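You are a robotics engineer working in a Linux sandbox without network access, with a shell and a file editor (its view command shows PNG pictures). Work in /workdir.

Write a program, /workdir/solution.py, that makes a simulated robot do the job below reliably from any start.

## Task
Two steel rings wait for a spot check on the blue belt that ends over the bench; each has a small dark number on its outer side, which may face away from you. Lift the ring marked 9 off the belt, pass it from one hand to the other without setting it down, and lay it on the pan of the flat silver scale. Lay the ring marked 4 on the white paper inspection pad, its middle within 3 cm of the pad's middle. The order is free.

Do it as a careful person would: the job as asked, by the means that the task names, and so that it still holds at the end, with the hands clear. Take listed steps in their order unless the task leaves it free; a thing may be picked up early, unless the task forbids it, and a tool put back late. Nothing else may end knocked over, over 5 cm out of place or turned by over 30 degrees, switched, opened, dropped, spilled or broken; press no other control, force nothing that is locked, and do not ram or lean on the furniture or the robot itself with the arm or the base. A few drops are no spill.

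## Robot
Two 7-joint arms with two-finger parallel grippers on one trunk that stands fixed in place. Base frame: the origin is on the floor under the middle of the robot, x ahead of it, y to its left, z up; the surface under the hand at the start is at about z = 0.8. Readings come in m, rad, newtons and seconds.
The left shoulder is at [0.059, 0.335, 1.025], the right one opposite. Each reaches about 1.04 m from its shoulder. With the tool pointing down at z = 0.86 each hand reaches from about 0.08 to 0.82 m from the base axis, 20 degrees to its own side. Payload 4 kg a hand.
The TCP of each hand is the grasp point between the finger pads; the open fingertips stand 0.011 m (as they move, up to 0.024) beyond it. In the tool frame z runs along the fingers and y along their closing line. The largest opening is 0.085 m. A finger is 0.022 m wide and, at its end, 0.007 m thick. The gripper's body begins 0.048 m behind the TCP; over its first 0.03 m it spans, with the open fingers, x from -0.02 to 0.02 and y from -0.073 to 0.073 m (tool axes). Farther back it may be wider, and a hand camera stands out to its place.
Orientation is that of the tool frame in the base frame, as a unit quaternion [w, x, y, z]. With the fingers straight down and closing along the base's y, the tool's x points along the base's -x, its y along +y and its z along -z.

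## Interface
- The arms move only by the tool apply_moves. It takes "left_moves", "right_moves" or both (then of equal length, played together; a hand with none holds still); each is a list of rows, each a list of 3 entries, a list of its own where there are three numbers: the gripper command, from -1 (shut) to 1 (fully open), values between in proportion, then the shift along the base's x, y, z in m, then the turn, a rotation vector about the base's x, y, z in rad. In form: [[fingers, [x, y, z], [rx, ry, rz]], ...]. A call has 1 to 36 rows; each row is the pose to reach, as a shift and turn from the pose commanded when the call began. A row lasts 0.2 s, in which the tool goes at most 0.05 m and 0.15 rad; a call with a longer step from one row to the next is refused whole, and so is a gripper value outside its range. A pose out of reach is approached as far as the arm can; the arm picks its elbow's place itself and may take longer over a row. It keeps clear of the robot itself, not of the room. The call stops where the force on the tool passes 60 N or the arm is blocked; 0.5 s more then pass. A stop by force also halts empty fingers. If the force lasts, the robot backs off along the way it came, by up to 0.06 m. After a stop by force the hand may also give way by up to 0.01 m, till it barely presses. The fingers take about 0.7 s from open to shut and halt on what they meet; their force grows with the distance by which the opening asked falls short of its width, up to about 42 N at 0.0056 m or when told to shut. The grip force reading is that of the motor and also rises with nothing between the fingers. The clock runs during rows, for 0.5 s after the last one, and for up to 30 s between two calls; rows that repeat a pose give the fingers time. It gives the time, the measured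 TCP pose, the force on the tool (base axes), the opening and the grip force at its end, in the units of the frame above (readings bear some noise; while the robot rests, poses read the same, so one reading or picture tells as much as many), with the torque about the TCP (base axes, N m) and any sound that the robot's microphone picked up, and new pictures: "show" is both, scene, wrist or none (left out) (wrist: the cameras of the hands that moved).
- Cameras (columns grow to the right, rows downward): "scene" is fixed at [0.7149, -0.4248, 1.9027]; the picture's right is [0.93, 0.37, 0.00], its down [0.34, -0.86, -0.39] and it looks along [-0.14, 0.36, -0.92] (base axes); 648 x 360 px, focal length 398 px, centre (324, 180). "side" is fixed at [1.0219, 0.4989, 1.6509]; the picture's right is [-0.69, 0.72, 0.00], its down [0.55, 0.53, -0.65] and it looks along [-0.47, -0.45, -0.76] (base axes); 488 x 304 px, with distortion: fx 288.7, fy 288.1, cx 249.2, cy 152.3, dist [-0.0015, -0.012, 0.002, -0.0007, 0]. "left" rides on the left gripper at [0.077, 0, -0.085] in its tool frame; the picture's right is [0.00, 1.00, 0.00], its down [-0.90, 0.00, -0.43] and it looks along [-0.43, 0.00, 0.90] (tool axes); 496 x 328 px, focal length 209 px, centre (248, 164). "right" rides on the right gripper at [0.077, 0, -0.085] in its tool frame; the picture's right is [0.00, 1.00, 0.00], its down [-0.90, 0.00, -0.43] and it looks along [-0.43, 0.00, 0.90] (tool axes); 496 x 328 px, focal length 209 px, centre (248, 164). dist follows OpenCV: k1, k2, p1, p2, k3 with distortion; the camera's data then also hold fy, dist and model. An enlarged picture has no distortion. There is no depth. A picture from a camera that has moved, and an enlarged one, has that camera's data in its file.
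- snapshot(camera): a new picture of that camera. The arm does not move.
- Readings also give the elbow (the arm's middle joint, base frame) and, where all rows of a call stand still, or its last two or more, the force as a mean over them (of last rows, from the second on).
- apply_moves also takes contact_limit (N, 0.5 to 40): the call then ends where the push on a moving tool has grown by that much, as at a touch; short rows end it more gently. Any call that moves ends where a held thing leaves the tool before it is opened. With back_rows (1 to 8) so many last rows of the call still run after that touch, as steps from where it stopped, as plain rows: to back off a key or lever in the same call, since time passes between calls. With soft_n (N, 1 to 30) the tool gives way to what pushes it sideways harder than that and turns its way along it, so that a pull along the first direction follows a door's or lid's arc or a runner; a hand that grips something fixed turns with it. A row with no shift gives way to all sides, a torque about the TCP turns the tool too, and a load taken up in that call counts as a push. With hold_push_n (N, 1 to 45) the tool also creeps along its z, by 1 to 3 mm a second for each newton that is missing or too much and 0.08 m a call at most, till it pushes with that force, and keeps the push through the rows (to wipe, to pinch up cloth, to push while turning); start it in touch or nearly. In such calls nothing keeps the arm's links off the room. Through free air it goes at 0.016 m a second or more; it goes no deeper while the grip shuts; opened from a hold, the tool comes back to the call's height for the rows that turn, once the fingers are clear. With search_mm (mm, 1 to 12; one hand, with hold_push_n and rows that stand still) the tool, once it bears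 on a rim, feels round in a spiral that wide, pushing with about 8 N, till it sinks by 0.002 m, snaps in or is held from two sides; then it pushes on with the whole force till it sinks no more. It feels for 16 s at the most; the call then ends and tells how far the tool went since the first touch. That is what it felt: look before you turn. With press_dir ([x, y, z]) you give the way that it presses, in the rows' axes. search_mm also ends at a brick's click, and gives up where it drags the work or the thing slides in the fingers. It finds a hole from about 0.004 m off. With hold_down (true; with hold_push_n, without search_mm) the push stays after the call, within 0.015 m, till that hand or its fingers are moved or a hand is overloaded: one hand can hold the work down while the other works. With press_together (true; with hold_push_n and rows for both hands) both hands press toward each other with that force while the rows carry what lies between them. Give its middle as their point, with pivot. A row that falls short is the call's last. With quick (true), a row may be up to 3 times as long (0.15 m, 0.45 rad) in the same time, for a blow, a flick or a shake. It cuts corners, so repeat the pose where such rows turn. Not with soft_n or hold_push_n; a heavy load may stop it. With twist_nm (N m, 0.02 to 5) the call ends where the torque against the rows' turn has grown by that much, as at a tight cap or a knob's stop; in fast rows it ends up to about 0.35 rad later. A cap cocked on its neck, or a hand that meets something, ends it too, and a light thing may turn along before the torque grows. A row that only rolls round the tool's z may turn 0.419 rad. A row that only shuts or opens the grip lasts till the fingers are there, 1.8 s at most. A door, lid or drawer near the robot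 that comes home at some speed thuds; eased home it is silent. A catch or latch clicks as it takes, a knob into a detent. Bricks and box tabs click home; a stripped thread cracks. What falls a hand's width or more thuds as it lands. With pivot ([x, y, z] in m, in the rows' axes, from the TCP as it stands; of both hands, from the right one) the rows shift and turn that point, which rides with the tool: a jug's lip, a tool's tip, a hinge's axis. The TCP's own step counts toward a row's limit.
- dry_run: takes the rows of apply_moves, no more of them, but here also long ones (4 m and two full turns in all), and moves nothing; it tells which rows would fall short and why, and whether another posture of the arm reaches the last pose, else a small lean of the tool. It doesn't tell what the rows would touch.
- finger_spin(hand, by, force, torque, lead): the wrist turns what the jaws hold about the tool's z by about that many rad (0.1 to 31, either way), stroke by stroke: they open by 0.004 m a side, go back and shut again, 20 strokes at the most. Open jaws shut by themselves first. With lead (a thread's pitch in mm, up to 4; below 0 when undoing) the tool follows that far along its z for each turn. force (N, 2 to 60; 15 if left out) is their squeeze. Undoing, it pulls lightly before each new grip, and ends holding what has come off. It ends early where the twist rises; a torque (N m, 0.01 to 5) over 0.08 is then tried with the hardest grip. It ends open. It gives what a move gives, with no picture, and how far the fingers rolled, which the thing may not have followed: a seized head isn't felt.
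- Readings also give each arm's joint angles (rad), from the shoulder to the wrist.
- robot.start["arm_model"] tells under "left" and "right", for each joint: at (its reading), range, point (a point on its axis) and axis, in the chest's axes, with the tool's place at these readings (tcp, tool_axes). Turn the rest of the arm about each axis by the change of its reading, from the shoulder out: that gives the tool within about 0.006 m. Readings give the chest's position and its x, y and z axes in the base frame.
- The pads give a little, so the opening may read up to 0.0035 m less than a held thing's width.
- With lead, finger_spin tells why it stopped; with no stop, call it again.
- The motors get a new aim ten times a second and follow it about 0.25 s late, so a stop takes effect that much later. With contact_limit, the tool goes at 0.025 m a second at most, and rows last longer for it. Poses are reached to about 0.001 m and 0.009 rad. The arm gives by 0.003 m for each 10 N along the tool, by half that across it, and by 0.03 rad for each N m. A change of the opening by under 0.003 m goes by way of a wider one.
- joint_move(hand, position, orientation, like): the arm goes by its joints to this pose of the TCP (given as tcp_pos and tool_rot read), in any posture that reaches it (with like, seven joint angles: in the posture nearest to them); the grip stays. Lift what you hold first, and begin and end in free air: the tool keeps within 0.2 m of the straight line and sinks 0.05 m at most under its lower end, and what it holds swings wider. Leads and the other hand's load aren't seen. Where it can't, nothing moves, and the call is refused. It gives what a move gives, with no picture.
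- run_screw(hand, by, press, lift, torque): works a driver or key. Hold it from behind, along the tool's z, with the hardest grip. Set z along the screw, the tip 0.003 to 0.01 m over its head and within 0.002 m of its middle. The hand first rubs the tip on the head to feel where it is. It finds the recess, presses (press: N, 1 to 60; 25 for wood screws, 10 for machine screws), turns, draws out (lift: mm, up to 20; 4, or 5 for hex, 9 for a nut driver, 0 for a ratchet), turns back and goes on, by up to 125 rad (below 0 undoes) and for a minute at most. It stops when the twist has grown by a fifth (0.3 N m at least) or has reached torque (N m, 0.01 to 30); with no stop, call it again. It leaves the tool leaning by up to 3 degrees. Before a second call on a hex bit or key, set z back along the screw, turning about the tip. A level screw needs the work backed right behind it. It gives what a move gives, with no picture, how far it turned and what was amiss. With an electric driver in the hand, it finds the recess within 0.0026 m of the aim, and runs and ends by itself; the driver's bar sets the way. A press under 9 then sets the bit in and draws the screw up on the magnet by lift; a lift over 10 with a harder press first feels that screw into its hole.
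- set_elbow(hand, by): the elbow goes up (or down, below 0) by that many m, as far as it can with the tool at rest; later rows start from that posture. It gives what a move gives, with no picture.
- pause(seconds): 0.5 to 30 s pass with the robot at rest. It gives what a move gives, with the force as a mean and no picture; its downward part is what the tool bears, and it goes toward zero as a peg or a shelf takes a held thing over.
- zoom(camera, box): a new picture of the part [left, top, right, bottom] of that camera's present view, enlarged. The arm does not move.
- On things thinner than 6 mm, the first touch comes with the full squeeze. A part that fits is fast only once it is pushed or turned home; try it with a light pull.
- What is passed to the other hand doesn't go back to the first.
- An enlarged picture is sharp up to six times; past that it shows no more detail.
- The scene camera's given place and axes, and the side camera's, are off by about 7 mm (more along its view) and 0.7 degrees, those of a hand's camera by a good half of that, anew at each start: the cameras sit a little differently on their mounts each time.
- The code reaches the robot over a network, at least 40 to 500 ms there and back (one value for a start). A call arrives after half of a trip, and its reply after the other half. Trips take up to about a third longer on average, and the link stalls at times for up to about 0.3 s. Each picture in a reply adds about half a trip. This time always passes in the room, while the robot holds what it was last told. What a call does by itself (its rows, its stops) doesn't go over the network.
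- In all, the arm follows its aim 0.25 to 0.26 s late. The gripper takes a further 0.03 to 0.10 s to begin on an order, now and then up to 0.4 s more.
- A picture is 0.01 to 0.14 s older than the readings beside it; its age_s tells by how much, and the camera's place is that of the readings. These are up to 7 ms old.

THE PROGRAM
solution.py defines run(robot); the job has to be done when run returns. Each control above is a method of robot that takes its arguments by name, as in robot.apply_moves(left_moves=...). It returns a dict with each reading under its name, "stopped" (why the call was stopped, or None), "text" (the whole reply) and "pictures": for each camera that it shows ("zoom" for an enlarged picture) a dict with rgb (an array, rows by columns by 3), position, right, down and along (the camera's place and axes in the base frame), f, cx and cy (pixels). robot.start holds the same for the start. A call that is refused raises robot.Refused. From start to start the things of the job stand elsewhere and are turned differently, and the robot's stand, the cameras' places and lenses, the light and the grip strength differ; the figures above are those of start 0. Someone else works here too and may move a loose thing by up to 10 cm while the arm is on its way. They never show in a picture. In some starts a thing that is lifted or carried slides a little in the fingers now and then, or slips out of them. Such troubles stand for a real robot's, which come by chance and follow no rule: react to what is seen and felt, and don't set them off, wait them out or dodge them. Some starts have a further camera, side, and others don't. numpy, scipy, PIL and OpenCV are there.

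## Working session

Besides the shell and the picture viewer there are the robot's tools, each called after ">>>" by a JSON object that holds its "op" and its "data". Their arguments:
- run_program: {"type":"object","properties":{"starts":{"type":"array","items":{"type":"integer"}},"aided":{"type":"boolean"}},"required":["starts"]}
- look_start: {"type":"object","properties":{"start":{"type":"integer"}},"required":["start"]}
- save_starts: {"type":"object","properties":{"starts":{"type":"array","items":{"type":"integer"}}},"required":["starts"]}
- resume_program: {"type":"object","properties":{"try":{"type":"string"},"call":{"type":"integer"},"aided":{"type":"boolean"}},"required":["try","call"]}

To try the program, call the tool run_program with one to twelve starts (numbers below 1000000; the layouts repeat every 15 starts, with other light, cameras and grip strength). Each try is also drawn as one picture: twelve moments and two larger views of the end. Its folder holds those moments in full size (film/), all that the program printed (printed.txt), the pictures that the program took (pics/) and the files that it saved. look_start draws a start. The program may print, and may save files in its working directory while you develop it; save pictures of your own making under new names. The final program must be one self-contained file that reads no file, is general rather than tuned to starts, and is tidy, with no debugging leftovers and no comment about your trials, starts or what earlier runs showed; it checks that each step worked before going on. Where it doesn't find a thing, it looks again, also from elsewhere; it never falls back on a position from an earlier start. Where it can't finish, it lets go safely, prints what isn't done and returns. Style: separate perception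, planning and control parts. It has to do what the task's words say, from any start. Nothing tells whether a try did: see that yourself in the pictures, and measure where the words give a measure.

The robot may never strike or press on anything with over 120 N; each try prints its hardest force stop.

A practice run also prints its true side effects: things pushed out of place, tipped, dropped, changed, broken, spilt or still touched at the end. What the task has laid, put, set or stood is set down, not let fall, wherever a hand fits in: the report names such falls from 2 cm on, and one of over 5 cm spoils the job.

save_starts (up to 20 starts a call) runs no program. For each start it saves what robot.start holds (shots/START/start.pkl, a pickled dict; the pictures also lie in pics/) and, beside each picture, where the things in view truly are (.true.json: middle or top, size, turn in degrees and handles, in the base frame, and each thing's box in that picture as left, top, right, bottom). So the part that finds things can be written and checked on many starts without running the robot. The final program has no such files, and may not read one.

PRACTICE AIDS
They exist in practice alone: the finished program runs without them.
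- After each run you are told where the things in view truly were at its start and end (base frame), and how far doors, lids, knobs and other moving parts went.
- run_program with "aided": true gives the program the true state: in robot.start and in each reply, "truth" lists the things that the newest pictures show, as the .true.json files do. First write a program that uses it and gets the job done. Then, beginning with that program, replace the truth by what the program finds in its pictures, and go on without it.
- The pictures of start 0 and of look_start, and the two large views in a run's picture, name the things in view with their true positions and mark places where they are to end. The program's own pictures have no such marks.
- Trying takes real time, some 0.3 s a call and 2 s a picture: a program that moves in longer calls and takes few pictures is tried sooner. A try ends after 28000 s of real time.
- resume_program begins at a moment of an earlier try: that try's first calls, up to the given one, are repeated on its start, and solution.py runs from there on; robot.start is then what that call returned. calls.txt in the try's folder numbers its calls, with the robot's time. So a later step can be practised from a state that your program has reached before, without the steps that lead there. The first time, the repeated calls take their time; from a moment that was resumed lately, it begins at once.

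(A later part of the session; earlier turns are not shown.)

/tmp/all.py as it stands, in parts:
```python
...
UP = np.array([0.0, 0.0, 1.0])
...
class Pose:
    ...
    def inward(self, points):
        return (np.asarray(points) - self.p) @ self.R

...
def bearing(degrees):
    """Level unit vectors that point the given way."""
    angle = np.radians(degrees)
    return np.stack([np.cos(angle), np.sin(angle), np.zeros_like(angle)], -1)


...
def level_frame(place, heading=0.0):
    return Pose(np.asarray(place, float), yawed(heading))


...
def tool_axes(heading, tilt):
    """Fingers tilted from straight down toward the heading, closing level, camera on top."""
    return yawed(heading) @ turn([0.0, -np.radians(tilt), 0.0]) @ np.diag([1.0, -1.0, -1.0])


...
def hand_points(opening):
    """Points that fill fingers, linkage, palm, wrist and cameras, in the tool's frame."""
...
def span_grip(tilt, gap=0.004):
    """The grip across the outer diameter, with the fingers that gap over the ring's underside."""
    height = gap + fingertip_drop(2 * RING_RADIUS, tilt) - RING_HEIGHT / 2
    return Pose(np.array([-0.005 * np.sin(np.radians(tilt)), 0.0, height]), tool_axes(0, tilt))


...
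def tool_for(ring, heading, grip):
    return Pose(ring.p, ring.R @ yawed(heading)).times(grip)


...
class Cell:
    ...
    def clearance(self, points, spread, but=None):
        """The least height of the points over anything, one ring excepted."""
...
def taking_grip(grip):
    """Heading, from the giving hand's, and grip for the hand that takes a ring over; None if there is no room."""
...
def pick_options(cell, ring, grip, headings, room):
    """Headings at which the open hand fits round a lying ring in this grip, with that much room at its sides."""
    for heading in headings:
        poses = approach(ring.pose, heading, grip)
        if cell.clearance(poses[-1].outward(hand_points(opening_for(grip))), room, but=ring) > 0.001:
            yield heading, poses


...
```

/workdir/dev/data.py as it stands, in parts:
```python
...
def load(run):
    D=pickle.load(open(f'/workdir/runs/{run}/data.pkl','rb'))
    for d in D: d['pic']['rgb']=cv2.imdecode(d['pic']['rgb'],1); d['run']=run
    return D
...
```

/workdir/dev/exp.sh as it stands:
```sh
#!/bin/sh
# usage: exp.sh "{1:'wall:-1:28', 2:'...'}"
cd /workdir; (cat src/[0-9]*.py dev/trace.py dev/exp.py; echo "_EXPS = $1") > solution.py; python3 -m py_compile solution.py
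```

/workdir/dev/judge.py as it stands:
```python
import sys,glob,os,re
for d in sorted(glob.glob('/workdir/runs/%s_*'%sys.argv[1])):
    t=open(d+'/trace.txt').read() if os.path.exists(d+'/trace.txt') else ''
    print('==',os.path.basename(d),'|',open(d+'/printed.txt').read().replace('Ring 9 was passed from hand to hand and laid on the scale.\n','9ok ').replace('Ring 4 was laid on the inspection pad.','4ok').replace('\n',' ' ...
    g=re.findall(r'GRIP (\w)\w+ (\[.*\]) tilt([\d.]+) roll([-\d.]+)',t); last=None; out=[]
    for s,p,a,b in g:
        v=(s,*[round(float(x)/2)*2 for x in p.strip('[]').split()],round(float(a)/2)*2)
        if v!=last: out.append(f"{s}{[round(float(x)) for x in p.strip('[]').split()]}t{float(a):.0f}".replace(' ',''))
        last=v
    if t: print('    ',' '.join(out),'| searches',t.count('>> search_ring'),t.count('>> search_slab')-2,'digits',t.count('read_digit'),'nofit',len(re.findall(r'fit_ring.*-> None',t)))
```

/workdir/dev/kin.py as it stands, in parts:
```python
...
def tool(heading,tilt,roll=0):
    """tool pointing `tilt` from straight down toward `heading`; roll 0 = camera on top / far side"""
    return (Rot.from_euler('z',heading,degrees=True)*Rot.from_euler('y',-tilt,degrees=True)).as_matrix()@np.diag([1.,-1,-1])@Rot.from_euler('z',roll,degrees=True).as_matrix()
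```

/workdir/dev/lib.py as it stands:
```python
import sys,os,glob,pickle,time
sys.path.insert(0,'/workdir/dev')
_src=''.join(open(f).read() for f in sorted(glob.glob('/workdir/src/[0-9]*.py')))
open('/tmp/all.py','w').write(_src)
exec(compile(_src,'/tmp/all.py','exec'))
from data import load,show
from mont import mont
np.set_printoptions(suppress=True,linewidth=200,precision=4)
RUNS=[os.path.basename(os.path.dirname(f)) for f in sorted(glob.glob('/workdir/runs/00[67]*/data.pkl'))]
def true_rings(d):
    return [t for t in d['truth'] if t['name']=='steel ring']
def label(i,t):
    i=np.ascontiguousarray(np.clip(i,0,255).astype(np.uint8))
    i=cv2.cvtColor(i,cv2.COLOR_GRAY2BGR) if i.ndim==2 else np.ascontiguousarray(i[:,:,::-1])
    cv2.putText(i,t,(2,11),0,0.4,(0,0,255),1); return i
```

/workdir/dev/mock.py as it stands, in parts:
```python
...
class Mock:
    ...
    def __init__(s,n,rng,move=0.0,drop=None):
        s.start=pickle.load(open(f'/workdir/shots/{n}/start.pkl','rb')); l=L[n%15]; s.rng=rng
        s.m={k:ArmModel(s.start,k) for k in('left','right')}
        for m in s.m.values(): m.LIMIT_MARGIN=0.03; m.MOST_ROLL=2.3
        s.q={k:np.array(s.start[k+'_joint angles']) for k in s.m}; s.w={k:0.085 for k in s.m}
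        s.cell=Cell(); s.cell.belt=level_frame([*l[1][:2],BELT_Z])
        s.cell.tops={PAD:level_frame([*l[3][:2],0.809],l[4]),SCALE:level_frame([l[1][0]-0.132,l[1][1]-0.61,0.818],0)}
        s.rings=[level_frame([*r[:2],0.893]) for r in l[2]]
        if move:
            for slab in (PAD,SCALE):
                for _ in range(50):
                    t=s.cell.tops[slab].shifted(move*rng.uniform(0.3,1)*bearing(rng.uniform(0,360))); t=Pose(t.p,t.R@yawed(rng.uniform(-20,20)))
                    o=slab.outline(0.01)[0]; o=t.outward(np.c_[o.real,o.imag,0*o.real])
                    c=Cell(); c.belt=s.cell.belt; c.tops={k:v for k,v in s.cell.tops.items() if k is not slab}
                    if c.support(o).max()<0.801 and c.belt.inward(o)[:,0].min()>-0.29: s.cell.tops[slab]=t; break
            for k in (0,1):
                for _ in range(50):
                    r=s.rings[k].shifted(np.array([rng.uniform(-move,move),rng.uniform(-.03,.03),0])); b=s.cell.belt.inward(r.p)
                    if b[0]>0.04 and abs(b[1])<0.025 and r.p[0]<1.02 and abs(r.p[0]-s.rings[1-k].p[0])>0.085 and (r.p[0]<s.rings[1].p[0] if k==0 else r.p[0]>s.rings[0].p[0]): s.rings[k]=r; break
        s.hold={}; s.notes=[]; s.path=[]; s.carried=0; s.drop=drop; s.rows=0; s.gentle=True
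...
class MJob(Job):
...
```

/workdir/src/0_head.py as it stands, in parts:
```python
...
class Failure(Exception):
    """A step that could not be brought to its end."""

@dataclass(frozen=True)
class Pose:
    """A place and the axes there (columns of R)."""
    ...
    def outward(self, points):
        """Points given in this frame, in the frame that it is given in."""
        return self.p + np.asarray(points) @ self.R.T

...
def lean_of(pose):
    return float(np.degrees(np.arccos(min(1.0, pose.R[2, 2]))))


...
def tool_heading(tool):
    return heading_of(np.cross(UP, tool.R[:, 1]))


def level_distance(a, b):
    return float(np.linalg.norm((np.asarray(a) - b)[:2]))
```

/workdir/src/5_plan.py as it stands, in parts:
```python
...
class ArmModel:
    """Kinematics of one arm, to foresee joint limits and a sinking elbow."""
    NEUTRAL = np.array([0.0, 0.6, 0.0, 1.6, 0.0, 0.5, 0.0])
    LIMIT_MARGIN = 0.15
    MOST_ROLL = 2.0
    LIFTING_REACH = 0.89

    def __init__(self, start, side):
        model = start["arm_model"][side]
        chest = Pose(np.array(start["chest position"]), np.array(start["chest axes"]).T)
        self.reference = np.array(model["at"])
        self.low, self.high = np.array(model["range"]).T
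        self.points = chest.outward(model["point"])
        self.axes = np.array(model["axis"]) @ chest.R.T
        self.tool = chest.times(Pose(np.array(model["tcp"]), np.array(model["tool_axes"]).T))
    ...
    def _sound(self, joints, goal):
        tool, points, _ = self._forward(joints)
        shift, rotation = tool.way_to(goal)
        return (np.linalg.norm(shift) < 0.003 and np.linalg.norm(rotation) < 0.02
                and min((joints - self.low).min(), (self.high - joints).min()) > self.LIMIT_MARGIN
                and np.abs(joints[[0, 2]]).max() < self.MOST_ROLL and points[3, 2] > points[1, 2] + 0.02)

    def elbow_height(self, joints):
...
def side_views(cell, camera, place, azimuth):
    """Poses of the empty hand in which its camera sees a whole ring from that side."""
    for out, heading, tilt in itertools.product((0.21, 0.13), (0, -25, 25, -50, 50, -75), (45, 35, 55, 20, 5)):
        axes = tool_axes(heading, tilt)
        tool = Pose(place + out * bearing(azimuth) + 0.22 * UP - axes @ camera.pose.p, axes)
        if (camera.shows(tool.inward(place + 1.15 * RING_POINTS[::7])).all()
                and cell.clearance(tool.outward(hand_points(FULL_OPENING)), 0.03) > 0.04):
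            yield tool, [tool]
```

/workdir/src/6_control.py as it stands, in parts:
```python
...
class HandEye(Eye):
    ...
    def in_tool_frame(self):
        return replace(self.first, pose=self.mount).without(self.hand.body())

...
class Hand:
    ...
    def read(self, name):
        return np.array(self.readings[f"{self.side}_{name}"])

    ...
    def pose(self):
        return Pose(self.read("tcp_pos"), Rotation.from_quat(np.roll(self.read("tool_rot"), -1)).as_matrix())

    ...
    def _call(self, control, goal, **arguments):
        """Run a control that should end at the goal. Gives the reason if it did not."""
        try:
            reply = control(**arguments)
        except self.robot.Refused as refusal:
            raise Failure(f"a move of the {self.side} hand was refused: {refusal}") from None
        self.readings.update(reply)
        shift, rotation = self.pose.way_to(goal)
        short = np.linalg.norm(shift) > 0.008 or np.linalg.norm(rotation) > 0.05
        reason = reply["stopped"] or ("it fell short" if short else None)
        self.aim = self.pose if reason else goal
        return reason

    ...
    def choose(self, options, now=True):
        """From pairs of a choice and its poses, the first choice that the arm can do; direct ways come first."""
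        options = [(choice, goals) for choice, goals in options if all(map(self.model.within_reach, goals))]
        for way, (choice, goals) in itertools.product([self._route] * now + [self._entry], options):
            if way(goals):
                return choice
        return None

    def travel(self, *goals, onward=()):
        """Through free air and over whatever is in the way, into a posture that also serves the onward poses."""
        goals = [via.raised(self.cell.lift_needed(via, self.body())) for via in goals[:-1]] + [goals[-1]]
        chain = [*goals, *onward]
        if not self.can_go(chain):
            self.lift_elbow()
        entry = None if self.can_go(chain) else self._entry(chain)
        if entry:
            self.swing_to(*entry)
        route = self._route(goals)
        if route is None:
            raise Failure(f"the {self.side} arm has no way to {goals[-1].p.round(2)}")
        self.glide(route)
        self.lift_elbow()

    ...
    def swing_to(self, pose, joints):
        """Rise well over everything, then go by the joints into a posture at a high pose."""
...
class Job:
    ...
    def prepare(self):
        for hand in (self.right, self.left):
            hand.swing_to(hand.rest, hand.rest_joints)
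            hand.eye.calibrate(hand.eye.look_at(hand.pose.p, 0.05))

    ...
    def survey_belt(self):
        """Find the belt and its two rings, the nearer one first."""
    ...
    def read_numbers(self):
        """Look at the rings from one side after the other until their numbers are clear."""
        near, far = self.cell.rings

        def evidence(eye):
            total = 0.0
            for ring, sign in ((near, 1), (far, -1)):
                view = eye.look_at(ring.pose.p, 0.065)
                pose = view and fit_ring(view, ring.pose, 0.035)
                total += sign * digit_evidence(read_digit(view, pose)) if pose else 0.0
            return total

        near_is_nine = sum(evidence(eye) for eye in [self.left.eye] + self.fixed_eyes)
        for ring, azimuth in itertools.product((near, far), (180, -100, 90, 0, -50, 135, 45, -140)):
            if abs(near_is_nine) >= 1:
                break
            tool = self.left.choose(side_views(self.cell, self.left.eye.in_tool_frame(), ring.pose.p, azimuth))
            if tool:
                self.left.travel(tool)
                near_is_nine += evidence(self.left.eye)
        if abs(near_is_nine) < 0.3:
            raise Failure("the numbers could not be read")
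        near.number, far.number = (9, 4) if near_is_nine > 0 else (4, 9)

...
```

```bash
cd /workdir; for d in shots/*; do [ -f $d/pics/000_side.png ] || echo -n "$d "; done; echo "<- no side"; python3 - <<'E'
p='/workdir/src/5_plan.py'; s=open(p).read()
s=s.replace('''                and np.abs(joints[[0, 2]]).max() < self.MOST_ROLL and points[3, 2] > points[1, 2] + 0.02)
''','''                and np.abs(joints[[0, 2]]).max() < self.MOST_ROLL and joints[1] > -self.MOST_LEAN_BACK
                and points[3, 2] > points[1, 2] + 0.02)
''')
s=s.replace('''    MOST_ROLL = 2.0
''','''    MOST_ROLL = 2.0
    MOST_LEAN_BACK = 0.1
''')
open(p,'w').write(s)
p='/workdir/src/0_head.py'; s=open(p).read()
s=s.replace('''@dataclass(frozen=True)
class Pose:''','''class Refusal(Failure):
    """A move that the robot would not begin."""


@dataclass(frozen=True)
class Pose:''')
open(p,'w').write(s)
p='/workdir/src/6_control.py'; s=open(p).read()
s=s.replace('''raise Failure(f"a move of the {self.side} hand was refused''','''raise Refusal(f"a move of the {self.side} hand was refused''')
s=s.replace('''        if entry:
            self.swing_to(*entry)
''','''        if entry:
            try:
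                self.swing_to(*entry)
            except Refusal:
                self.swing_to(self.rest, self.rest_joints)
                self.swing_to(*entry)
''')
s=s.replace("(180, -100, 90, 0, -50, 135, 45, -140)","(80, 0, 135, -50, 40, 180, -100, -140)")
s=s.replace('''            if tool:
                self.left.travel(tool)
                near_is_nine += evidence(self.left.eye)
''','''            if tool:
                with suppress(Failure):
                    self.left.travel(tool)
                    near_is_nine += evidence(self.left.eye)
''')
open(p,'w').write(s)
p='/workdir/dev/mock.py'; s=open(p).read()
s=s.replace("m.MOST_ROLL=2.3","m.MOST_ROLL=2.3; m.MOST_LEAN_BACK=0.4")
open(p,'w').write(s)
E
cat > dev/views.py <<'E'
from mock import *
for n in map(int,sys.argv[1:]):
    r=Mock(n,np.random.default_rng(0)); j=MJob(r); j.prepare(); j.survey_belt(); j.left.travel(Pose(np.r_[r.cell.belt.p[:2]+[0.09,0],1.23],j.left.rest.R))
    print('layout',n,[x.p[:2].round(2).tolist() for x in r.rings])
    for ring,az in itertools.product(j.cell.rings,(80, 0, 135, -50, 40, 180, -100, -140)):
        cam=j.left.eye.in_tool_frame(); tool=j.left.choose(side_views(j.cell,cam,ring.pose.p,az)); r.notes=[]
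        if not tool: print('  ',az,'none'); continue
        try: j.left.travel(tool)
        except Failure as e: print(e)
        print('  ',az,tool.p.round(2),round(tool_heading(tool)),round(180-lean_of(tool)),'out',round(level_distance(tool.outward(cam.pose.p),ring.pose.p),2),r.q['left'].round(1),r.notes)
E
cd dev; OMP_NUM_THREADS=1 python3 views.py 1 9 14
```

```text
<- no side
layout 1 [[0.69, 0.3], [0.82, 0.28]]
   80 [0.73 0.51 1.  ] -25 45 out 0.21 [-0.7  0.7 -0.2  1.4 -0.7  0.7  1.4] []
   0 [0.75 0.3  1.02] 0 5 out 0.13 [ 0.1  1.   0.3  0.3 -0.3  1.8  0. ] []
   135 [0.54 0.45 1.  ] 0 45 out 0.21 [-0.8  0.2 -0.4  2.2 -1.3  0.2  1.7] []
   -50 [0.71 0.18 1.02] 25 5 out 0.13 [ 0.4  0.9  0.4  0.5 -0.3  1.7 -0.6] []
   40 [0.72 0.42 1.02] -25 5 out 0.13 [-0.1  0.9  0.2  0.5 -0.2  1.7  0.6] []
   180 [0.48 0.3  1.  ] -25 45 out 0.21 [-0.4  0.  -0.1  2.3 -1.4  0.5  1.9] []
   -100 [0.65 0.1  1.  ] 25 45 out 0.21 [ 0.5  0.6 -0.2  1.5 -2.1 -1.   1.4] []
   -140 [0.53 0.17 1.  ] 0 45 out 0.21 [ 0.4  0.2 -0.2  2.2 -1.7 -0.4  1.4] []
   80 [0.87 0.48 1.  ] -25 45 out 0.21 [-0.5  1.  -0.3  0.8 -0.4  0.9  1. ] ['swing left']
   0 none
   135 [0.68 0.43 1.  ] 0 45 out 0.21 [-0.4  0.4 -0.2  1.8 -0.6  0.2  0.8] []
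   -50 none
   40 none
   180 [0.62 0.28 1.  ] 0 45 out 0.21 [ 0.5  0.3  0.4  2.1 -0.5  0.1  0.4] []
   -100 [0.79 0.07 1.  ] 25 45 out 0.21 [ 0.8  1.   0.7  0.9  0.1  0.9 -1. ] []
   -140 [0.67 0.14 1.  ] 0 45 out 0.21 [ 0.8  0.5  0.5  1.8  0.3  0.2 -0.7] []
layout 9 [[0.85, 0.34], [1.02, 0.36]]
   80 none
   0 none
   135 [0.7  0.49 1.  ] 0 45 out 0.21 [-0.5  0.5 -0.2  1.7 -0.6  0.3  0.9] []
   -50 none
   40 none
   180 [0.64 0.34 1.  ] 0 45 out 0.21 [ 0.   0.3  0.1  2.  -0.6  0.1  0.6] []
   -100 [0.81 0.13 1.  ] 25 45 out 0.21 [ 0.7  0.9  0.6  1.   0.1  0.8 -0.9] []
   -140 [0.69 0.2  1.  ] 0 45 out 0.21 [ 0.6  0.4  0.4  1.8  0.2  0.2 -0.5] []
   80 none
   0 none
   135 [0.87 0.51 1.  ] 0 45 out 0.21 [-0.5  0.9 -0.4  1.   0.2  0.6  0.2] []
   -50 none
   40 none
   180 [0.81 0.36 1.  ] 0 45 out 0.21 [-0.2  0.7 -0.2  1.4  0.2  0.3 -0.1] []
   -100 none
   -140 [0.86 0.22 1.  ] 0 45 out 0.21 [ 0.2  0.8  0.   1.1  0.2  0.5 -0.4] []
layout 14 [[0.57, 0.26], [0.87, 0.25]]
   80 [0.61 0.46 1.  ] -25 45 out 0.21 [-0.7  0.4 -0.1  1.8 -1.   0.7  1.8] []
   0 [0.63 0.26 1.02] 0 5 out 0.13 [ 0.3  0.6  0.3  1.1 -0.2  1.3 -0. ] []
   135 [0.42 0.41 1.  ] -25 45 out 0.21 [-0.4  0.   0.4  2.4 -1.1  0.9  2.1] []
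   -50 [0.64 0.07 1.02] 25 5 out 0.21 [ 0.5  0.8  0.1  0.7  0.   1.6 -0.9] []
   40 [0.66 0.42 1.02] -25 5 out 0.21 [-0.2  0.7 -0.1  0.9  0.   1.5  0.6] []
   180 [0.36 0.26 1.  ] 50 45 out 0.21 [ 0.8  0.2 -0.2  2.2  0.8  1.2 -2.4] []
   -100 [0.53 0.06 1.  ] 25 45 out 0.21 [ 0.8  0.5 -0.2  1.7  1.   1.1 -2. ] []
   -140 [0.41 0.12 1.  ] 0 45 out 0.21 [ 0.7  0.1 -0.3  2.3  1.2  0.7 -2. ] []
   80 [0.91 0.46 1.  ] -25 45 out 0.21 [-0.2  1.1  0.4  0.5  2.2 -1.1 -2.1] []
   0 none
   135 [0.72 0.4  1.  ] 0 45 out 0.21 [ 0.1  0.5  0.4  1.7  2.  -0.3 -2. ] []
   -50 none
   40 none
   180 [0.66 0.25 1.  ] 0 45 out 0.21 [ 0.7  0.4  0.7  1.9  2.2 -0.2 -2.4] []
   -100 [0.83 0.05 1.  ] 25 45 out 0.21 [ 0.6  1.1  0.3  0.5  0.4  1.1 -1.1] ['swing left']
   -140 [0.71 0.12 1.  ] 0 45 out 0.21 [ 0.6  0.5  0.2  1.6  0.6  0.3 -1. ] []
```

```bash
cd /workdir; for d in runs/011_* runs/013_* runs/015_start[235] runs/009_* runs/008_*; do [ -f $d/trace.txt ] || continue; n=${d##*start}; echo "$((n%15)) $(grep read_digit $d/trace.txt | head -8 | sed -E 's/.*\{4: ([-0-9.]+), 9: ([-0-9.]+)\}.*/\1|\2/' | tr '\n' ' ')"; done | sort -n; python3 - <<'E'
import json
for n in range(15):
    j=json.load(open(f'/workdir/shots/{n}/pics/000_scene.true.json'))
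    print(n,sorted([(t['centre'][0],t['yaw']) for t in j['things'] if t['name']=='steel ring']),end='; ')
E
```

```text
0 0.1|0.1 0.44|0.92 0.49|0.42 0.49|0.86 0.92|0.66 0.38|0.28 
1 0.42|0.37 0.11|0.1 0.14|0.19 0.26|0.25 0.91|0.67 0.42|0.57 
2 0.0|0.0 0.53|0.73 0.85|0.71 0.14|0.2 0.93|0.68 0.15|0.17 
2 0.0|0.0 0.53|0.75 0.86|0.71 0.38|0.4 0.94|0.69 0.12|0.15 
3 0.0|0.0 0.12|0.15 0.14|0.2 0.3|0.22 0.26|0.23 0.1|0.1 0.92|0.66 
3 0.0|0.0 0.13|0.14 0.12|0.26 0.2|0.23 0.17|0.14 0.44|0.68 0.91|0.63 0.07|0.11 
4 0.34|0.3 0.08|0.13 0.37|0.39 0.29|0.3 0.27|0.24 0.49|0.93 
5 0.84|0.7 0.07|0.1 0.27|0.14 0.47|0.92 0.15|0.15 0.06|0.08 
5 0.94|0.7 0.31|0.4 0.36|0.28 0.46|0.79 0.26|0.2 0.19|0.18 
6 0.0|0.0 0.58|0.7 0.17|0.25 0.16|0.21 0.16|0.15 0.11|0.14 0.92|0.66 
7 0.0|0.0 0.19|0.24 0.35|0.27 0.16|0.32 0.92|0.66 0.48|0.89 
8 0.0|0.0 0.09|0.12 0.42|0.4 0.21|0.16 0.26|0.23 0.52|0.85 
8 0.0|0.0 0.16|0.21 0.44|0.39 0.24|0.19 0.24|0.22 0.52|0.85 
9 
9 0.85|0.74 0.47|0.92 0.22|0.2 0.3|0.33 0.14|0.24 0.13|0.14 
9 0.92|0.67 0.44|0.92 0.46|0.91 0.09|0.22 0.2|0.34 
9 0.9|0.7 0.47|0.91 0.34|0.29 0.49|0.58 0.16|0.24 0.0|0.27 
10 0.0|0.0 0.28|0.24 0.32|0.29 0.28|0.34 0.07|0.16 0.48|0.92 
11 0.13|0.18 0.49|0.85 0.56|0.49 0.28|0.26 0.08|0.12 
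12 0.15|0.32 0.44|0.92 0.16|0.23 0.19|0.16 0.9|0.67 0.49|0.92 
12 0.28|0.22 0.43|0.92 0.14|0.23 0.27|0.22 0.9|0.67 0.48|0.92 
13 0.07|0.09 0.5|0.89 0.3|0.29 0.51|0.79 0.93|0.71 0.08|0.11 
13 0.09|0.1 0.43|0.75 0.08|0.13 0.51|0.87 0.28|0.26 0.1|0.12 
14 0.15|0.28 0.49|0.87 0.12|0.14 0.34|0.33 0.14|0.16 0.16|0.12 
0 [(0.781, 109.0), (0.928, -81.0)]; 1 [(0.686, 140.0), (0.824, 160.0)]; 2 [(0.677, 60.0), (0.881, -174.0)]; 3 [(0.608, -14.0), (0.834, 87.0)]; 4 [(0.574, -135.0), (0.959, 24.0)]; 5 [(0.813, -92.0), (0.927, -47.0)]; 6 [(0.721, -70.0), (0.939, -171.0)]; 7 [(0.614, 1.0), (0.89, -27.0)]; 8 [(0.721, 2.0), (0.872, 113.0)]; 9 [(0.846, -99.0), (1.018, -127.0)]; 10 [(0.655, -43.0), (0.815, 152.0)]; 11 [(0.557, -155.0), (0.828, -116.0)]; 12 [(0.702, -105.0), (0.985, -158.0)]; 13 [(0.763, -162.0), (0.951, -77.0)]; 14 [(0.566, -66.0), (0.866, -118.0)]; 
```

```bash
cd /workdir; python3 - <<'E'
p='/workdir/src/5_plan.py'; s=open(p).read()
s=s.replace('''    for out, heading, tilt in itertools.product((0.21, 0.13), (0, -25, 25, -50, 50, -75), (45, 35, 55, 20, 5)):
        axes = tool_axes(heading, tilt)
        tool = Pose(place + out * bearing(azimuth) + 0.22 * UP - axes @ camera.pose.p, axes)
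''','''    for (out, up), heading, tilt in itertools.product(((0.21, 0.22), (0.15, 0.19), (0.11, 0.19)),
                                                      (0, -25, 25, -50, 50, -75), (45, 35, 55, 20, 5)):
        axes = tool_axes(heading, tilt)
        tool = Pose(place + out * bearing(azimuth) + up * UP - axes @ camera.pose.p, axes)
''')
open(p,'w').write(s)
E
cd dev; OMP_NUM_THREADS=1 python3 views.py 8 9 | head -27; cd ..; dev/exp.sh "{1:'wall:-1:28 noside', 6:'noside', 8:'noside digits:12', 7:'noside wall:-1:15'}"
```

```text
layout 8 [[0.72, 0.26], [0.87, 0.3]]
   80 [0.76 0.47 1.  ] -25 45 out 0.21 [-0.6  0.7 -0.4  1.3 -0.5  0.7  1.2] []
   0 [0.76 0.27 0.99] 0 5 out 0.11 [ 0.1  1.1  0.2  0.2 -0.2  1.8 -0.1] []
   135 [0.58 0.41 1.  ] 0 45 out 0.21 [-0.8  0.3 -0.6  2.1 -0.7  0.   0.9] []
   -50 [0.73 0.15 0.99] 25 5 out 0.11 [ 0.4  1.   0.5  0.3 -0.4  1.7 -0.6] []
   40 [0.74 0.37 0.99] -25 5 out 0.11 [ 0.   1.   0.3  0.5 -0.3  1.6  0.6] []
   180 [0.52 0.27 1.  ] 0 45 out 0.21 [ 1.4  0.1  1.3  2.3  0.1 -0.  -0.3] []
   -100 [0.69 0.06 1.  ] 25 45 out 0.21 [ 1.   0.8  0.6  1.3  0.4  0.8 -1.3] []
   -140 [0.57 0.13 1.  ] 0 45 out 0.21 [ 1.2  0.3  0.8  2.   0.7  0.2 -1.2] []
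   80 none
   0 none
   135 [0.73 0.45 1.  ] 0 45 out 0.21 [-0.6  0.6 -0.6  1.6  0.6  0.3 -0.2] []
   -50 none
   40 none
   180 [0.67 0.3  1.  ] 0 45 out 0.21 [ 0.   0.4 -0.   1.9  0.6  0.1 -0.7] []
   -100 [0.84 0.09 1.  ] 25 45 out 0.21 [ 0.6  1.   0.3  0.7  0.4  1.  -1.1] []
   -140 [0.72 0.16 1.  ] 0 45 out 0.21 [ 0.5  0.5  0.2  1.6  0.6  0.3 -0.9] []
layout 9 [[0.85, 0.34], [1.02, 0.36]]
   80 [0.83 0.49 0.98] 0 20 out 0.15 [-0.2  1.1  0.1  0.4 -0.2  1.4  0.3] []
   0 none
   135 [0.7  0.49 1.  ] 0 45 out 0.21 [-0.6  0.5 -0.3  1.7 -0.4  0.2  0.7] []
   -50 none
   40 none
   180 [0.64 0.34 1.  ] 0 45 out 0.21 [-0.   0.3  0.   2.  -0.4  0.1  0.4] []
   -100 [0.81 0.13 1.  ] 25 45 out 0.21 [ 0.7  0.9  0.6  1.   0.2  0.8 -1. ] []
   -140 [0.69 0.2  1.  ] 0 45 out 0.21 [ 0.5  0.4  0.3  1.8  0.3  0.2 -0.5] []
   80 none
```

>>> {"op": "run_program", "data": {"starts": [1,6,8,7], "aided": true}}

```text
start 1: the program ran to its end; ended at 176 s after 98 calls; force stops 0; side effects: none; picture: runs/016_start1/film.png
truly, at the start (base frame, m): steel ring middle [0.824, 0.277, 0.893], turned 160.0 degrees; bench scale pan top [0.408, -0.32, 0.818], turned -90.0 degrees; steel ring middle [0.686, 0.303, 0.893], turned 140.0 degrees; inspection pad middle [0.493, -0.103, 0.804], turned 103.0 degrees; height gauge lever middle [0.648, -0.193, 0.938], turned to -0.0 degrees (shut 0.0, open 60.0); bench scale middle [0.39, -0.32, 0.809], turned -90.0 degrees; gauge platen middle [0.65, -0.15, 0.838], slid to -0.0 (shut 0.0, open 0.055)
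truly, at the end (base frame, m): steel ring middle [0.41, -0.322, 0.831], turned 45.0 degrees; bench scale pan top [0.408, -0.32, 0.818], turned -90.0 degrees; steel ring middle [0.494, -0.103, 0.822], turned 60.0 degrees; inspection pad middle [0.493, -0.103, 0.804], turned 103.0 degrees; bench scale middle [0.39, -0.32, 0.809], turned -90.0 degrees; bench scale tare button middle [0.304, -0.375, 0.819], slid to -0.0 (shut 0.0, open 0.002); height gauge lever middle [0.648, -0.193, 0.938], turned to -0.0 degrees (shut 0.0, open 60.0); rubber stamp middle [0.67, -0.295, 0.839], turned -90.0 degrees; nail brush middle [0.7, -0.41, 0.817], turned -88.0 degrees; air valve middle [0.592, -0.65, 0.86], turned to 0.0 degrees (shut 0.0, open 90.0); gauge platen middle [0.65, -0.15, 0.838], slid to -0.0 (shut 0.0, open 0.055); height gauge middle [0.67, -0.15, 0.905], turned -90.0 degrees; sponge middle [0.675, -0.535, 0.816]; mastering button middle [0.775, -0.35, 0.864], slid to -0.0 (shut 0.0, open 0.004)
truly, parts that move: height gauge lever turns from 0 (shut) to 60 (open) degrees: -0 at the start, -0 to -0 on the way, -0 at the end; gauge platen slides from 0 (shut) to 55 (open) mm: -0 at the start, -0 to -0 on the way, -0 at the end; bench scale tare button slides from 0 (shut) to 2 (open) mm: -0 at the start, -0 to -0 on the way, -0 at the end; air valve turns from 0 (shut) to 90 (open) degrees: 0 at the start, 0 to 0 on the way, 0 at the end; demagnetiser pulse button slides from 0 (shut) to 4 (open) mm: -0 at the start, -0 to -0 on the way, -0 at the end; demagnetiser switch turns from 0 (shut) to 60 (open) degrees: 0 at the start, 0 to 0 on the way, 0 at the end; ramp roller turns from 0 (shut) to 360 (open) degrees: 0 at the start, 0 to 0 on the way, 0 at the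 end; ramp roller turns from 0 (shut) to 360 (open) degrees: 0 at the start, 0 to 0 on the way, 0 at the end
EXP wall:-1:28
EXP noside
Ring 9 was passed from hand to hand and laid on the scale.
Ring 4 was laid on the inspection pad.

start 6: the program ran to its end; ended at 209 s after 125 calls; force stops 0; side effects: none; picture: runs/016_start6/film.png
truly, at the start (base frame, m): steel ring middle [0.939, 0.355, 0.893], turned -171.0 degrees; bench scale pan top [0.458, -0.27, 0.818], turned -90.0 degrees; steel ring middle [0.721, 0.336, 0.893], turned -70.0 degrees; inspection pad middle [0.508, 0.033, 0.804], turned -18.0 degrees; bench scale middle [0.44, -0.27, 0.809], turned -90.0 degrees; height gauge lever middle [0.698, -0.143, 0.938], turned to -0.0 degrees (shut 0.0, open 60.0); bench scale tare button middle [0.354, -0.325, 0.819], slid to -0.0 (shut 0.0, open 0.002); gauge platen middle [0.7, -0.1, 0.838], slid to -0.0 (shut 0.0, open 0.055); height gauge middle [0.72, -0.1, 0.905], turned -90.0 degrees
truly, at the end (base frame, m): steel ring middle [0.458, -0.269, 0.831], turned 105.0 degrees; bench scale pan top [0.458, -0.27, 0.818], turned -90.0 degrees; steel ring middle [0.507, 0.033, 0.822], turned -150.0 degrees; inspection pad middle [0.508, 0.033, 0.804], turned -18.0 degrees; bench scale tare button middle [0.354, -0.325, 0.819], slid to -0.0 (shut 0.0, open 0.002); bench scale middle [0.44, -0.27, 0.809], turned -90.0 degrees; height gauge lever middle [0.698, -0.143, 0.938], turned to -0.0 degrees (shut 0.0, open 60.0); air valve middle [0.642, -0.6, 0.86], turned to 0.0 degrees (shut 0.0, open 90.0)
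truly, parts that move: height gauge lever turns from 0 (shut) to 60 (open) degrees: -0 at the start, -0 to -0 on the way, -0 at the end; bench scale tare button slides from 0 (shut) to 2 (open) mm: -0 at the start, -0 to -0 on the way, -0 at the end; gauge platen slides from 0 (shut) to 55 (open) mm: -0 at the start, -0 to -0 on the way, -0 at the end; air valve turns from 0 (shut) to 90 (open) degrees: 0 at the start, 0 to 0 on the way, 0 at the end; ramp roller turns from 0 (shut) to 360 (open) degrees: 0 at the start, 0 to 0 on the way, 0 at the end; height gauge zero button slides from 0 (shut) to 4 (open) mm: -0 at the start, -0 to -0 on the way, -0 at the end; ramp roller turns from 0 (shut) to 360 (open) degrees: 0 at the start, 0 to 0 on the way, 0 at the end; ramp roller turns from 0 (shut) to 360 (open) degrees: 0 at the start, 0 to 0 on the way, 0 at the end
EXP noside
Ring 9: the ring slipped out of the left hand.
Ring 9: the ring slipped out of the left hand.
Ring 9 was passed from hand to hand and laid on the scale.
Ring 4 was laid on the inspection pad.

start 8: the program ran to its end; ended at 185 s after 115 calls; force stops 0; side effects: none; picture: runs/016_start8/film.png
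truly, at the start (base frame, m): steel ring middle [0.872, 0.298, 0.893], turned 113.0 degrees; bench scale pan top [0.458, -0.32, 0.818], turned -90.0 degrees; steel ring middle [0.721, 0.265, 0.893], turned 2.0 degrees; inspection pad middle [0.426, 0.101, 0.804], turned 85.0 degrees; height gauge lever middle [0.698, -0.193, 0.938], turned to -0.0 degrees (shut 0.0, open 60.0); bench scale middle [0.44, -0.32, 0.809], turned -90.0 degrees; gauge platen middle [0.7, -0.15, 0.838], slid to -0.0 (shut 0.0, open 0.055); height gauge middle [0.72, -0.15, 0.905], turned -90.0 degrees; bench scale tare button middle [0.354, -0.375, 0.819], slid to -0.0 (shut 0.0, open 0.002); rubber stamp middle [0.72, -0.295, 0.839], turned -90.0 degrees; height gauge zero button middle [0.785, -0.105, 0.839], slid to -0.0 (shut 0.0, open 0.004)
truly, at the end (base frame, m): steel ring middle [0.461, -0.324, 0.831], turned 53.0 degrees; bench scale pan top [0.458, -0.32, 0.818], turned -90.0 degrees; steel ring middle [0.426, 0.102, 0.822], turned -75.0 degrees; inspection pad middle [0.426, 0.101, 0.804], turned 85.0 degrees; bench scale tare button middle [0.354, -0.375, 0.819], slid to -0.0 (shut 0.0, open 0.002); bench scale middle [0.44, -0.32, 0.809], turned -90.0 degrees; height gauge lever middle [0.698, -0.193, 0.938], turned to -0.0 degrees (shut 0.0, open 60.0); rubber stamp middle [0.72, -0.295, 0.839], turned -90.0 degrees
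truly, parts that move: height gauge lever turns from 0 (shut) to 60 (open) degrees: -0 at the start, -0 to -0 on the way, -0 at the end; gauge platen slides from 0 (shut) to 55 (open) mm: -0 at the start, -0 to -0 on the way, -0 at the end; bench scale tare button slides from 0 (shut) to 2 (open) mm: -0 at the start, -0 to -0 on the way, -0 at the end; height gauge zero button slides from 0 (shut) to 4 (open) mm: -0 at the start, -0 to -0 on the way, -0 at the end; demagnetiser pulse button slides from 0 (shut) to 4 (open) mm: -0 at the start, -0 to -0 on the way, -0 at the end; demagnetiser switch turns from 0 (shut) to 60 (open) degrees: 0 at the start, 0 to 0 on the way, 0 at the end; ramp roller turns from 0 (shut) to 360 (open) degrees: 0 at the start, 0 to 0 on the way, 0 at the end; ramp roller turns from 0 (shut) to 360 (open) degrees: 0 at the start, 0 to 0 on the way, 0 at the end
EXP noside
EXP digits:12
Ring 9 was passed from hand to hand and laid on the scale.
Ring 4 was laid on the inspection pad.

start 7: the program ran to its end; ended at 201 s after 102 calls; force stops 0; side effects: none; picture: runs/016_start7/film.png
truly, at the start (base frame, m): steel ring middle [0.89, 0.327, 0.893], turned -27.0 degrees; bench scale pan top [0.408, -0.27, 0.818], turned -90.0 degrees; steel ring middle [0.614, 0.358, 0.893], turned 1.0 degrees; inspection pad middle [0.468, 0.114, 0.804], turned -147.0 degrees; height gauge lever middle [0.648, -0.143, 0.938], turned to -0.0 degrees (shut 0.0, open 60.0); gauge platen middle [0.65, -0.1, 0.838], slid to -0.0 (shut 0.0, open 0.055); height gauge middle [0.67, -0.1, 0.905], turned -90.0 degrees; bench scale middle [0.39, -0.27, 0.809], turned -90.0 degrees; height gauge zero button middle [0.735, -0.055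, 0.839], slid to -0.0 (shut 0.0, open 0.004); rubber stamp middle [0.67, -0.245, 0.839], turned -90.0 degrees; bench scale tare button middle [0.304, -0.325, 0.819], slid to -0.0 (shut 0.0, open 0.002); gauge start button middle [0.775, -0.245, 0.864], slid to -0.0 (shut 0.0, open 0.004)
truly, at the end (base frame, m): steel ring middle [0.407, -0.27, 0.831], turned -81.0 degrees; bench scale pan top [0.408, -0.27, 0.818], turned -90.0 degrees; steel ring middle [0.471, 0.111, 0.822], turned -80.0 degrees; inspection pad middle [0.468, 0.114, 0.804], turned -147.0 degrees; bench scale tare button middle [0.304, -0.325, 0.819], slid to -0.0 (shut 0.0, open 0.002); bench scale middle [0.39, -0.27, 0.809], turned -90.0 degrees; height gauge lever middle [0.648, -0.143, 0.938], turned to -0.0 degrees (shut 0.0, open 60.0); air valve middle [0.592, -0.6, 0.86], turned to 0.0 degrees (shut 0.0, open 90.0); rubber stamp middle [0.67, -0.245, 0.839], turned -90.0 degrees; nail brush middle [0.7, -0.36, 0.817], turned -88.0 degrees; sponge middle [0.675, -0.485, 0.816]; belt speed dial middle [0.775, -0.415, 0.87], turned to 60.0 degrees (shut 0.0, open 120.0)
truly, parts that move: height gauge lever turns from 0 (shut) to 60 (open) degrees: -0 at the start, -0 to -0 on the way, -0 at the end; gauge platen slides from 0 (shut) to 55 (open) mm: -0 at the start, -0 to -0 on the way, -0 at the end; height gauge zero button slides from 0 (shut) to 4 (open) mm: -0 at the start, -0 to -0 on the way, -0 at the end; bench scale tare button slides from 0 (shut) to 2 (open) mm: -0 at the start, -0 to -0 on the way, -0 at the end; gauge start button slides from 0 (shut) to 4 (open) mm: -0 at the start, -0 to -0 on the way, -0 at the end; air valve turns from 0 (shut) to 90 (open) degrees: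 0 at the start, 0 to 0 on the way, 0 at the end; belt speed dial turns from 0 (shut) to 120 (open) degrees: 60 at the start, 60 to 60 on the way, 60 at the end; reset button slides from 0 (shut) to 4 (open) mm: -0 at the start, -0 to -0 on the way, -0 at the end
EXP noside
EXP wall:-1:15
Ring 9 was passed from hand to hand and laid on the scale.
Ring 4 was laid on the inspection pad.
```

```bash
cd /workdir; python3 dev/judge.py 016; for n in 1 6 8 7; do echo "-- $n"; sed -n '/>> read_numbers/,/>> pick/p' runs/016_start$n/trace.txt | grep -E "^  L|read_digit" | sed -E 's/err \[[^]]*\]//; s/ w0.*F/ F/; s/P\[([0-9.]+)[^>]*>/\1/; s/\([0-9.]+s\)//' | cut -c1-120; done
```

```text
== 016_start1 | EXP wall:-1:28 EXP noside 9ok 4ok 
     l[-5,-32,18]t26 l[-6,-33,21]t25 r[-7,-32,18]t42 r[-8,-33,20]t38 | searches 1 0 digits 6 nofit 1
== 016_start6 | EXP noside Ring 9: the ring slipped out of the left hand. Ring 9: the ring slipped out of the left hand. 9ok 4ok 
     l[-1,0,9]t24 l[-4,0,8]t54 l[-4,0,8]t53 r[-6,-33,18]t28 r[-6,-33,19]t26 | searches 2 0 digits 4 nofit 0
== 016_start7 | EXP noside EXP wall:-1:15 9ok 4ok 
     l[-4,-33,16]t15 l[-3,0,7]t53 r[-6,-33,17]t26 r[-6,-33,17]t25 r[-6,-33,17]t24 | searches 1 0 digits 4 nofit 1
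== 016_start8 | EXP noside EXP digits:12 9ok 4ok 
     l[-3,0,16]t24 l[-3,0,22]t23 l[-4,0,10]t54 l[-4,0,15]t54 r[-6,-33,19]t29 r[-6,-33,19]t27 | searches 0 0 digits 14 nofit 0
-- 1
    read_digit  0.689 {4: 0.34, 9: 0.38} 
    read_digit  0.826 {4: 0.12, 9: 0.16} 
    read_digit  0.674 {4: 0.06, 9: 0.19} 
    read_digit  0.812 {4: 0.28, 9: 0.25} 
  L t29.5 rows17  [0.728 0.509 1.004] h-25 t45  q [-0.7  0.7 -0.3  1.3 -0.7  0.8  1.4] el1.35 F [-0.6  0.1  0.6]  
    read_digit  0.688 {4: 0.33, 9: 0.26} 
    read_digit  0.826 {4: 0.48, 9: 0.91} 
-- 6
    read_digit  0.722 {4: 0.0, 9: 0.0} 
    read_digit  0.939 {4: 0.46, 9: 0.87} 
    read_digit  0.706 {4: 0.16, 9: 0.17} 
    read_digit  0.924 {4: 0.11, 9: 0.15} 
-- 8
    read_digit  0.721 {4: 0.0, 9: 0.0} 
    read_digit  0.872 {4: 0.08, 9: 0.11} 
    read_digit  0.708 {4: 0.91, 9: 0.66} 
    read_digit  0.859 {4: 0.14, 9: 0.17} 
  L t27.1 rows16  [0.76  0.47  1.005] h-25 t45  q [-0.6  0.7 -0.4  1.3 -0.5  0.7  1.2] el1.34 F [-0.4 -0.1  0. ]  
    read_digit  0.722 {4: 0.15, 9: 0.15} 
    read_digit  0.872 {4: 0.01, 9: 0.2} 
  L t30.6 rows11  [0.576 0.413 1.005] h0 t45  q [-0.7  0.2 -0.6  2.1 -0.8  0.1  1. ] el1.43 F [ 0.6  0.9 -1. ]  
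    read_digit  0.721 {4: 0.17, 9: 0.16} 
    read_digit  0.871 {4: 0.1, 9: 0.13} 
  L t35.8 rows16  [0.732 0.152 0.998] h25 t5  q [ 0.3  1.1  0.4  0.2 -0.3  1.8 -0.7] el1.22 F [0.4 0.1 0.6]  
    read_digit  0.721 {4: 0.18, 9: 0.19} 
  L t39.1 rows12  [0.744 0.363 0.998] h-25 t5  q [-0.   1.   0.3  0.4 -0.3  1.7  0.6] el1.26 F [ 0.2  0.4 -0.2]  
    read_digit  0.721 {4: 0.12, 9: 0.13} 
  L t43.7 rows13  [0.515 0.264 1.005] h-0 t45  q [ 1.6  0.1  1.5  2.3  0.3  0.  -0.5] el1.44 F [-0.4  0.9 -0.1]  
    read_digit  0.72 {4: 0.76, 9: 0.48} 
  L t47.5 rows13  [0.645 0.076 1.013] h-25 t20  q [ 0.6  0.6  0.4  1.2 -0.3  1.   0.2] el1.38 F [ 0.2  0.2 -0.2]  
    read_digit  0.721 {4: 0.93, 9: 0.63} 
  L t50.4 rows10  [0.564 0.129 1.005] h-0 t45  q [ 1.4  0.4  1.1  2.   0.1  0.2 -0.6] el1.41 F [-0.4  0.6 -0.6]  
    read_digit  0.72 {4: 0.93, 9: 0.66} 
    read_digit  0.87 {4: 0.13, 9: 0.14} 
-- 7
    read_digit  0.617 {4: 0.0, 9: 0.0} 
    read_digit  0.892 {4: 0.09, 9: 0.12} 
    read_digit  0.621 {4: 0.92, 9: 0.68} 
    read_digit  0.896 {4: 0.48, 9: 0.89} 
```

```bash
cd /workdir; for n in 1 7; do grep -B5 -A7 -E "fit_ring.*-> None" runs/016_start$n/trace.txt | cut -c1-170; echo; done; grep -A8 ">> set_down  left" runs/016_start8/trace.txt | cut -c1-200
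```

```text
    read_digit  P[0.826 0.278 0.893]lean0.4h0 -> {4: 0.48, 9: 0.91} (0.0s)
>> pick  left ring4@P[0.689 0.304 0.894]lean0.5h-0
  L t31.6 rows3  [0.728 0.509 1.004] h-25 t45 err [-0.3  0.5  0.9] q [-0.7  0.7 -0.3  1.3 -0.7  0.8  1.4] el1.35 w0.0849 F [0.9 0.4 0.3]  
    choose_grip  left ring4@P[0.689 0.304 0.894]lean0.5h-0 -> [0.000,P[-0.006 -0.033  0.018]lean152.0h0,[P[0.42  0.284 0.948]lean152.0h-70,P[ 0.445 -0.101  0.872]lean152.
  L t35.3 rows12  [0.682 0.304 0.944] h0 t28 err [-0.4  0.4 -0.1] q [ 0.3  0.5  0.4  1.6 -0.3  0.5  0.2] el1.38 w0.0849 F [0.  0.6 0.2]  
    fit_ring  P[0.689 0.304 0.894]lean0.5h-0 0.020 -> None (0.0s)
>> search_ring  left ring4@P[0.689 0.304 0.894]lean0.5h-0
  L t38.0 rows8  [0.644 0.304 1.049] h0 t30 err [-0.  -0.9 -0.1] q [ 0.4  0.3  0.5  1.6 -0.2  0.7  0.2] el1.42 w0.0849 F [-0.8 -0.8  0.2]  
    fit_ring  P[0.732 0.286 0.893]lean0.0h0 0.015 -> P[0.731 0.287 0.893]lean0.6h-0 (0.1s)
    choose_grip  left ring4@P[0.731 0.287 0.893]lean0.6h-0 -> [0.000,P[-0.006 -0.033  0.018]lean152.0h0,[P[0.646 0.263 0.948]lean152.0h-21,P[0.42  0.284 0.948]lean152.0h-
  L t42.0 rows9  [0.725 0.286 0.944] h0 t28 err [ 1.2 -1.5 -0.9] q [ 0.3  0.6  0.4  1.5 -0.3  0.6  0.2] el1.36 w0.0849 F [ 0.4  0.  -0.2]  
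    fit_ring  P[0.731 0.287 0.893]lean0.6h-0 0.020 -> P[0.731 0.286 0.892]lean0.2h0 (0.1s)
  L t44.3 rows3  [0.725 0.286 0.944] h0 t28 err [ 1.2 -1.5 -0.4] q [ 0.3  0.6  0.4  1.5 -0.3  0.6  0.2] el1.36 w0.0317 F [ 0.4 -0.6  0.4]  

  L t77.0 rows3  [0.464 0.153 0.981] h-80 t30 err [ 3.5 -2.   0.2] q [-0.4  0.4 -0.6  1.9 -0.4  0.8  1.5] el1.42 w0.0853 F [ 0.2 -0.4  0.2]  
    taking_grip P[-0.003 -0.033  0.018]lean165.0h0 -> None (0.6s)
    taking_grip P[-0.004  0.     0.007]lean127.0h0 -> [130,P[-0.006 -0.033  0.018]lean152.0h0] (0.0s)
    choose_grip  left ring9@P[0.892 0.33  0.895]lean0.6h-0 -> [0.000,P[-0.004  0.     0.007]lean127.0h0,[P[0.659 0.346 0.937]lean127.0h-21,P[0.452 0.349 0.937]lean127.0h-
  L t83.8 rows22  [0.888 0.33  0.934] h0 t53 err [ 2.2 -3.8  0.6] q [ 0.   0.9  0.   1.3 -0.8  0.   0.8] el1.30 w0.0853 F [-0.1  0.3 -0.7]  
    fit_ring  P[0.892 0.33  0.895]lean0.6h-0 0.020 -> None (0.0s)
>> search_ring  left ring9@P[0.892 0.33  0.895]lean0.6h-0
  L t86.9 rows8  [0.851 0.33  1.046] h0 t30 err [-0.3 -4.6  0.2] q [ 0.1  0.9  0.4  0.7 -0.4  1.1  0.2] el1.29 w0.0853 F [-0.6 -0.8  0.1]  
    fit_ring  P[0.949 0.349 0.893]lean0.0h0 0.015 -> P[0.95  0.349 0.893]lean0.6h-0 (0.1s)
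    taking_grip P[-0.003 -0.033  0.018]lean165.0h0 -> None (0.6s)
    taking_grip P[-0.004  0.     0.007]lean127.0h0 -> [130,P[-0.006 -0.033  0.018]lean152.0h0] (0.0s)
    choose_grip  left ring9@P[0.95  0.349 0.893]lean0.6h-0 -> [0.000,P[-0.004  0.     0.007]lean127.0h0,[P[0.659 0.346 0.937]lean127.0h-21,P[0.452 0.349 0.937]lean127.0h-
  L t92.2 rows9  [0.945 0.349 0.933] h0 t53 err [ 2.1 -4.1  3. ] q [ 0.   1.   0.1  1.  -0.6  0.2  0.5] el1.25 w0.0853 F [0.8 0.2 0.3]  

>> set_down  left P[0.428 0.102 0.822]lean0.0h0 -80
    fit_held_ring  P[0.426 0.102 0.854]lean0.2h-80 -> P[0.427 0.102 0.854]lean0.2h-0 (0.2s)
    GRIP left [-2.4 -0.2 21.9] tilt22.8 roll-0.7
  L t74.5 rows2  [0.427 0.104 0.869] h-80 t23 err [ 1.4 -0.4 -0.5] q [-0.   0.5 -0.5  2.1 -0.3  0.4  1.3] el1.40 w0.0796 F [ 0.1 -0.2 -4.5]  
  L t76.5 rows2 feel [0.427 0.104 0.834] h-80 t23 err [  2.2  -0.2 -10.4] q [-0.   0.5 -0.5  2.1 -0.3  0.4  1.3] el1.39 w0.0796 F [-0.5  1.  -2.5] stopped in row 1 (left hand): the force on the tool c
  L t77.8 rows3  [0.425 0.104 0.844] h-80 t23 err [-0.1  0.   0. ] q [-0.   0.5 -0.5  2.1 -0.3  0.4  1.3] el1.39 w0.0854 F [ 0.5  1.  -0.6]  
  L t79.4 rows5  [0.425 0.104 0.894] h-80 t23 err [-2.1 -0.4  0. ] q [-0.   0.4 -0.5  2.  -0.3  0.5  1.3] el1.41 w0.0854 F [ 0.4  0.2 -0.7]  
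>> inspect  ring4@P[0.426 0.102 0.822]lean0.4h-0
  L t80.5 rows3  [0.425 0.104 0.894] h-80 t23 err [-2.  -0.4  0.3] q [-0.   0.4 -0.5  2.  -0.3  0.5  1.3] el1.41 w0.0854 F [-0.8 -0.2 -0.8]  
```

```bash
cd /workdir/dev; cat > reach.py <<'E'
from mock import *
r=Mock(9,np.random.default_rng(0)); j=MJob(r); j.prepare(); j.survey_belt(); j.cell.rings=j.cell.rings[1:]; ring=j.cell.rings[0]; m=j.left.model
print('tool len',np.linalg.norm(m.tool.p-m.points[5]),'upper',np.linalg.norm(m.points[3]-m.points[1]),'fore',np.linalg.norm(m.points[5]-m.points[3]),m.points[1])
for tilt,gap in ((53,.004),(57,.004),(57,.011),(60,.004),(62,.008),(65,.011),(68,.013),(72,.015)):
    g=span_grip(tilt,gap); best=None
    for x in np.arange(1.0,1.12,0.004):
        ring.pose=level_frame([x,0.34,0.893])
        if j.left.choose(pick_options(j.cell,ring,g,[0],0.002)) is not None: best=x
    t=tool_for(ring.pose,0,g)
    print(tilt,gap,best,'clear',round(j.cell.clearance(t.outward(hand_points(0.085))[t.inward(t.outward(hand_points(0.085)))[:,2]<-0.04],0.002,but=ring),4),g.p.round(4),taking_grip(g) is not None)
E
OMP_NUM_THREADS=1 python3 reach.py
```

```text
tool len 0.3095001615508529 upper 0.42081436564880914 fore 0.3144795444980987 [0.0581 0.335  1.0248]
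53 0.004 1.032 clear 0.0182 [-0.004   0.      0.0074] True
57 0.004 1.048 clear 0.0112 [-0.0042  0.      0.0071] True
57 0.011 1.048 clear 0.0182 [-0.0042  0.      0.0141] True
60 0.004 1.056 clear 0.0059 [-0.0043  0.      0.0068] True
62 0.008 1.064 clear 0.0063 [-0.0044  0.      0.0106] True
65 0.011 1.072 clear 0.004 [-0.0045  0.      0.0133] True
68 0.013 None clear 0.0008 [-0.0046  0.      0.0149] True
72 0.015 None clear -0.0042 [-0.0048  0.      0.0164] True
```

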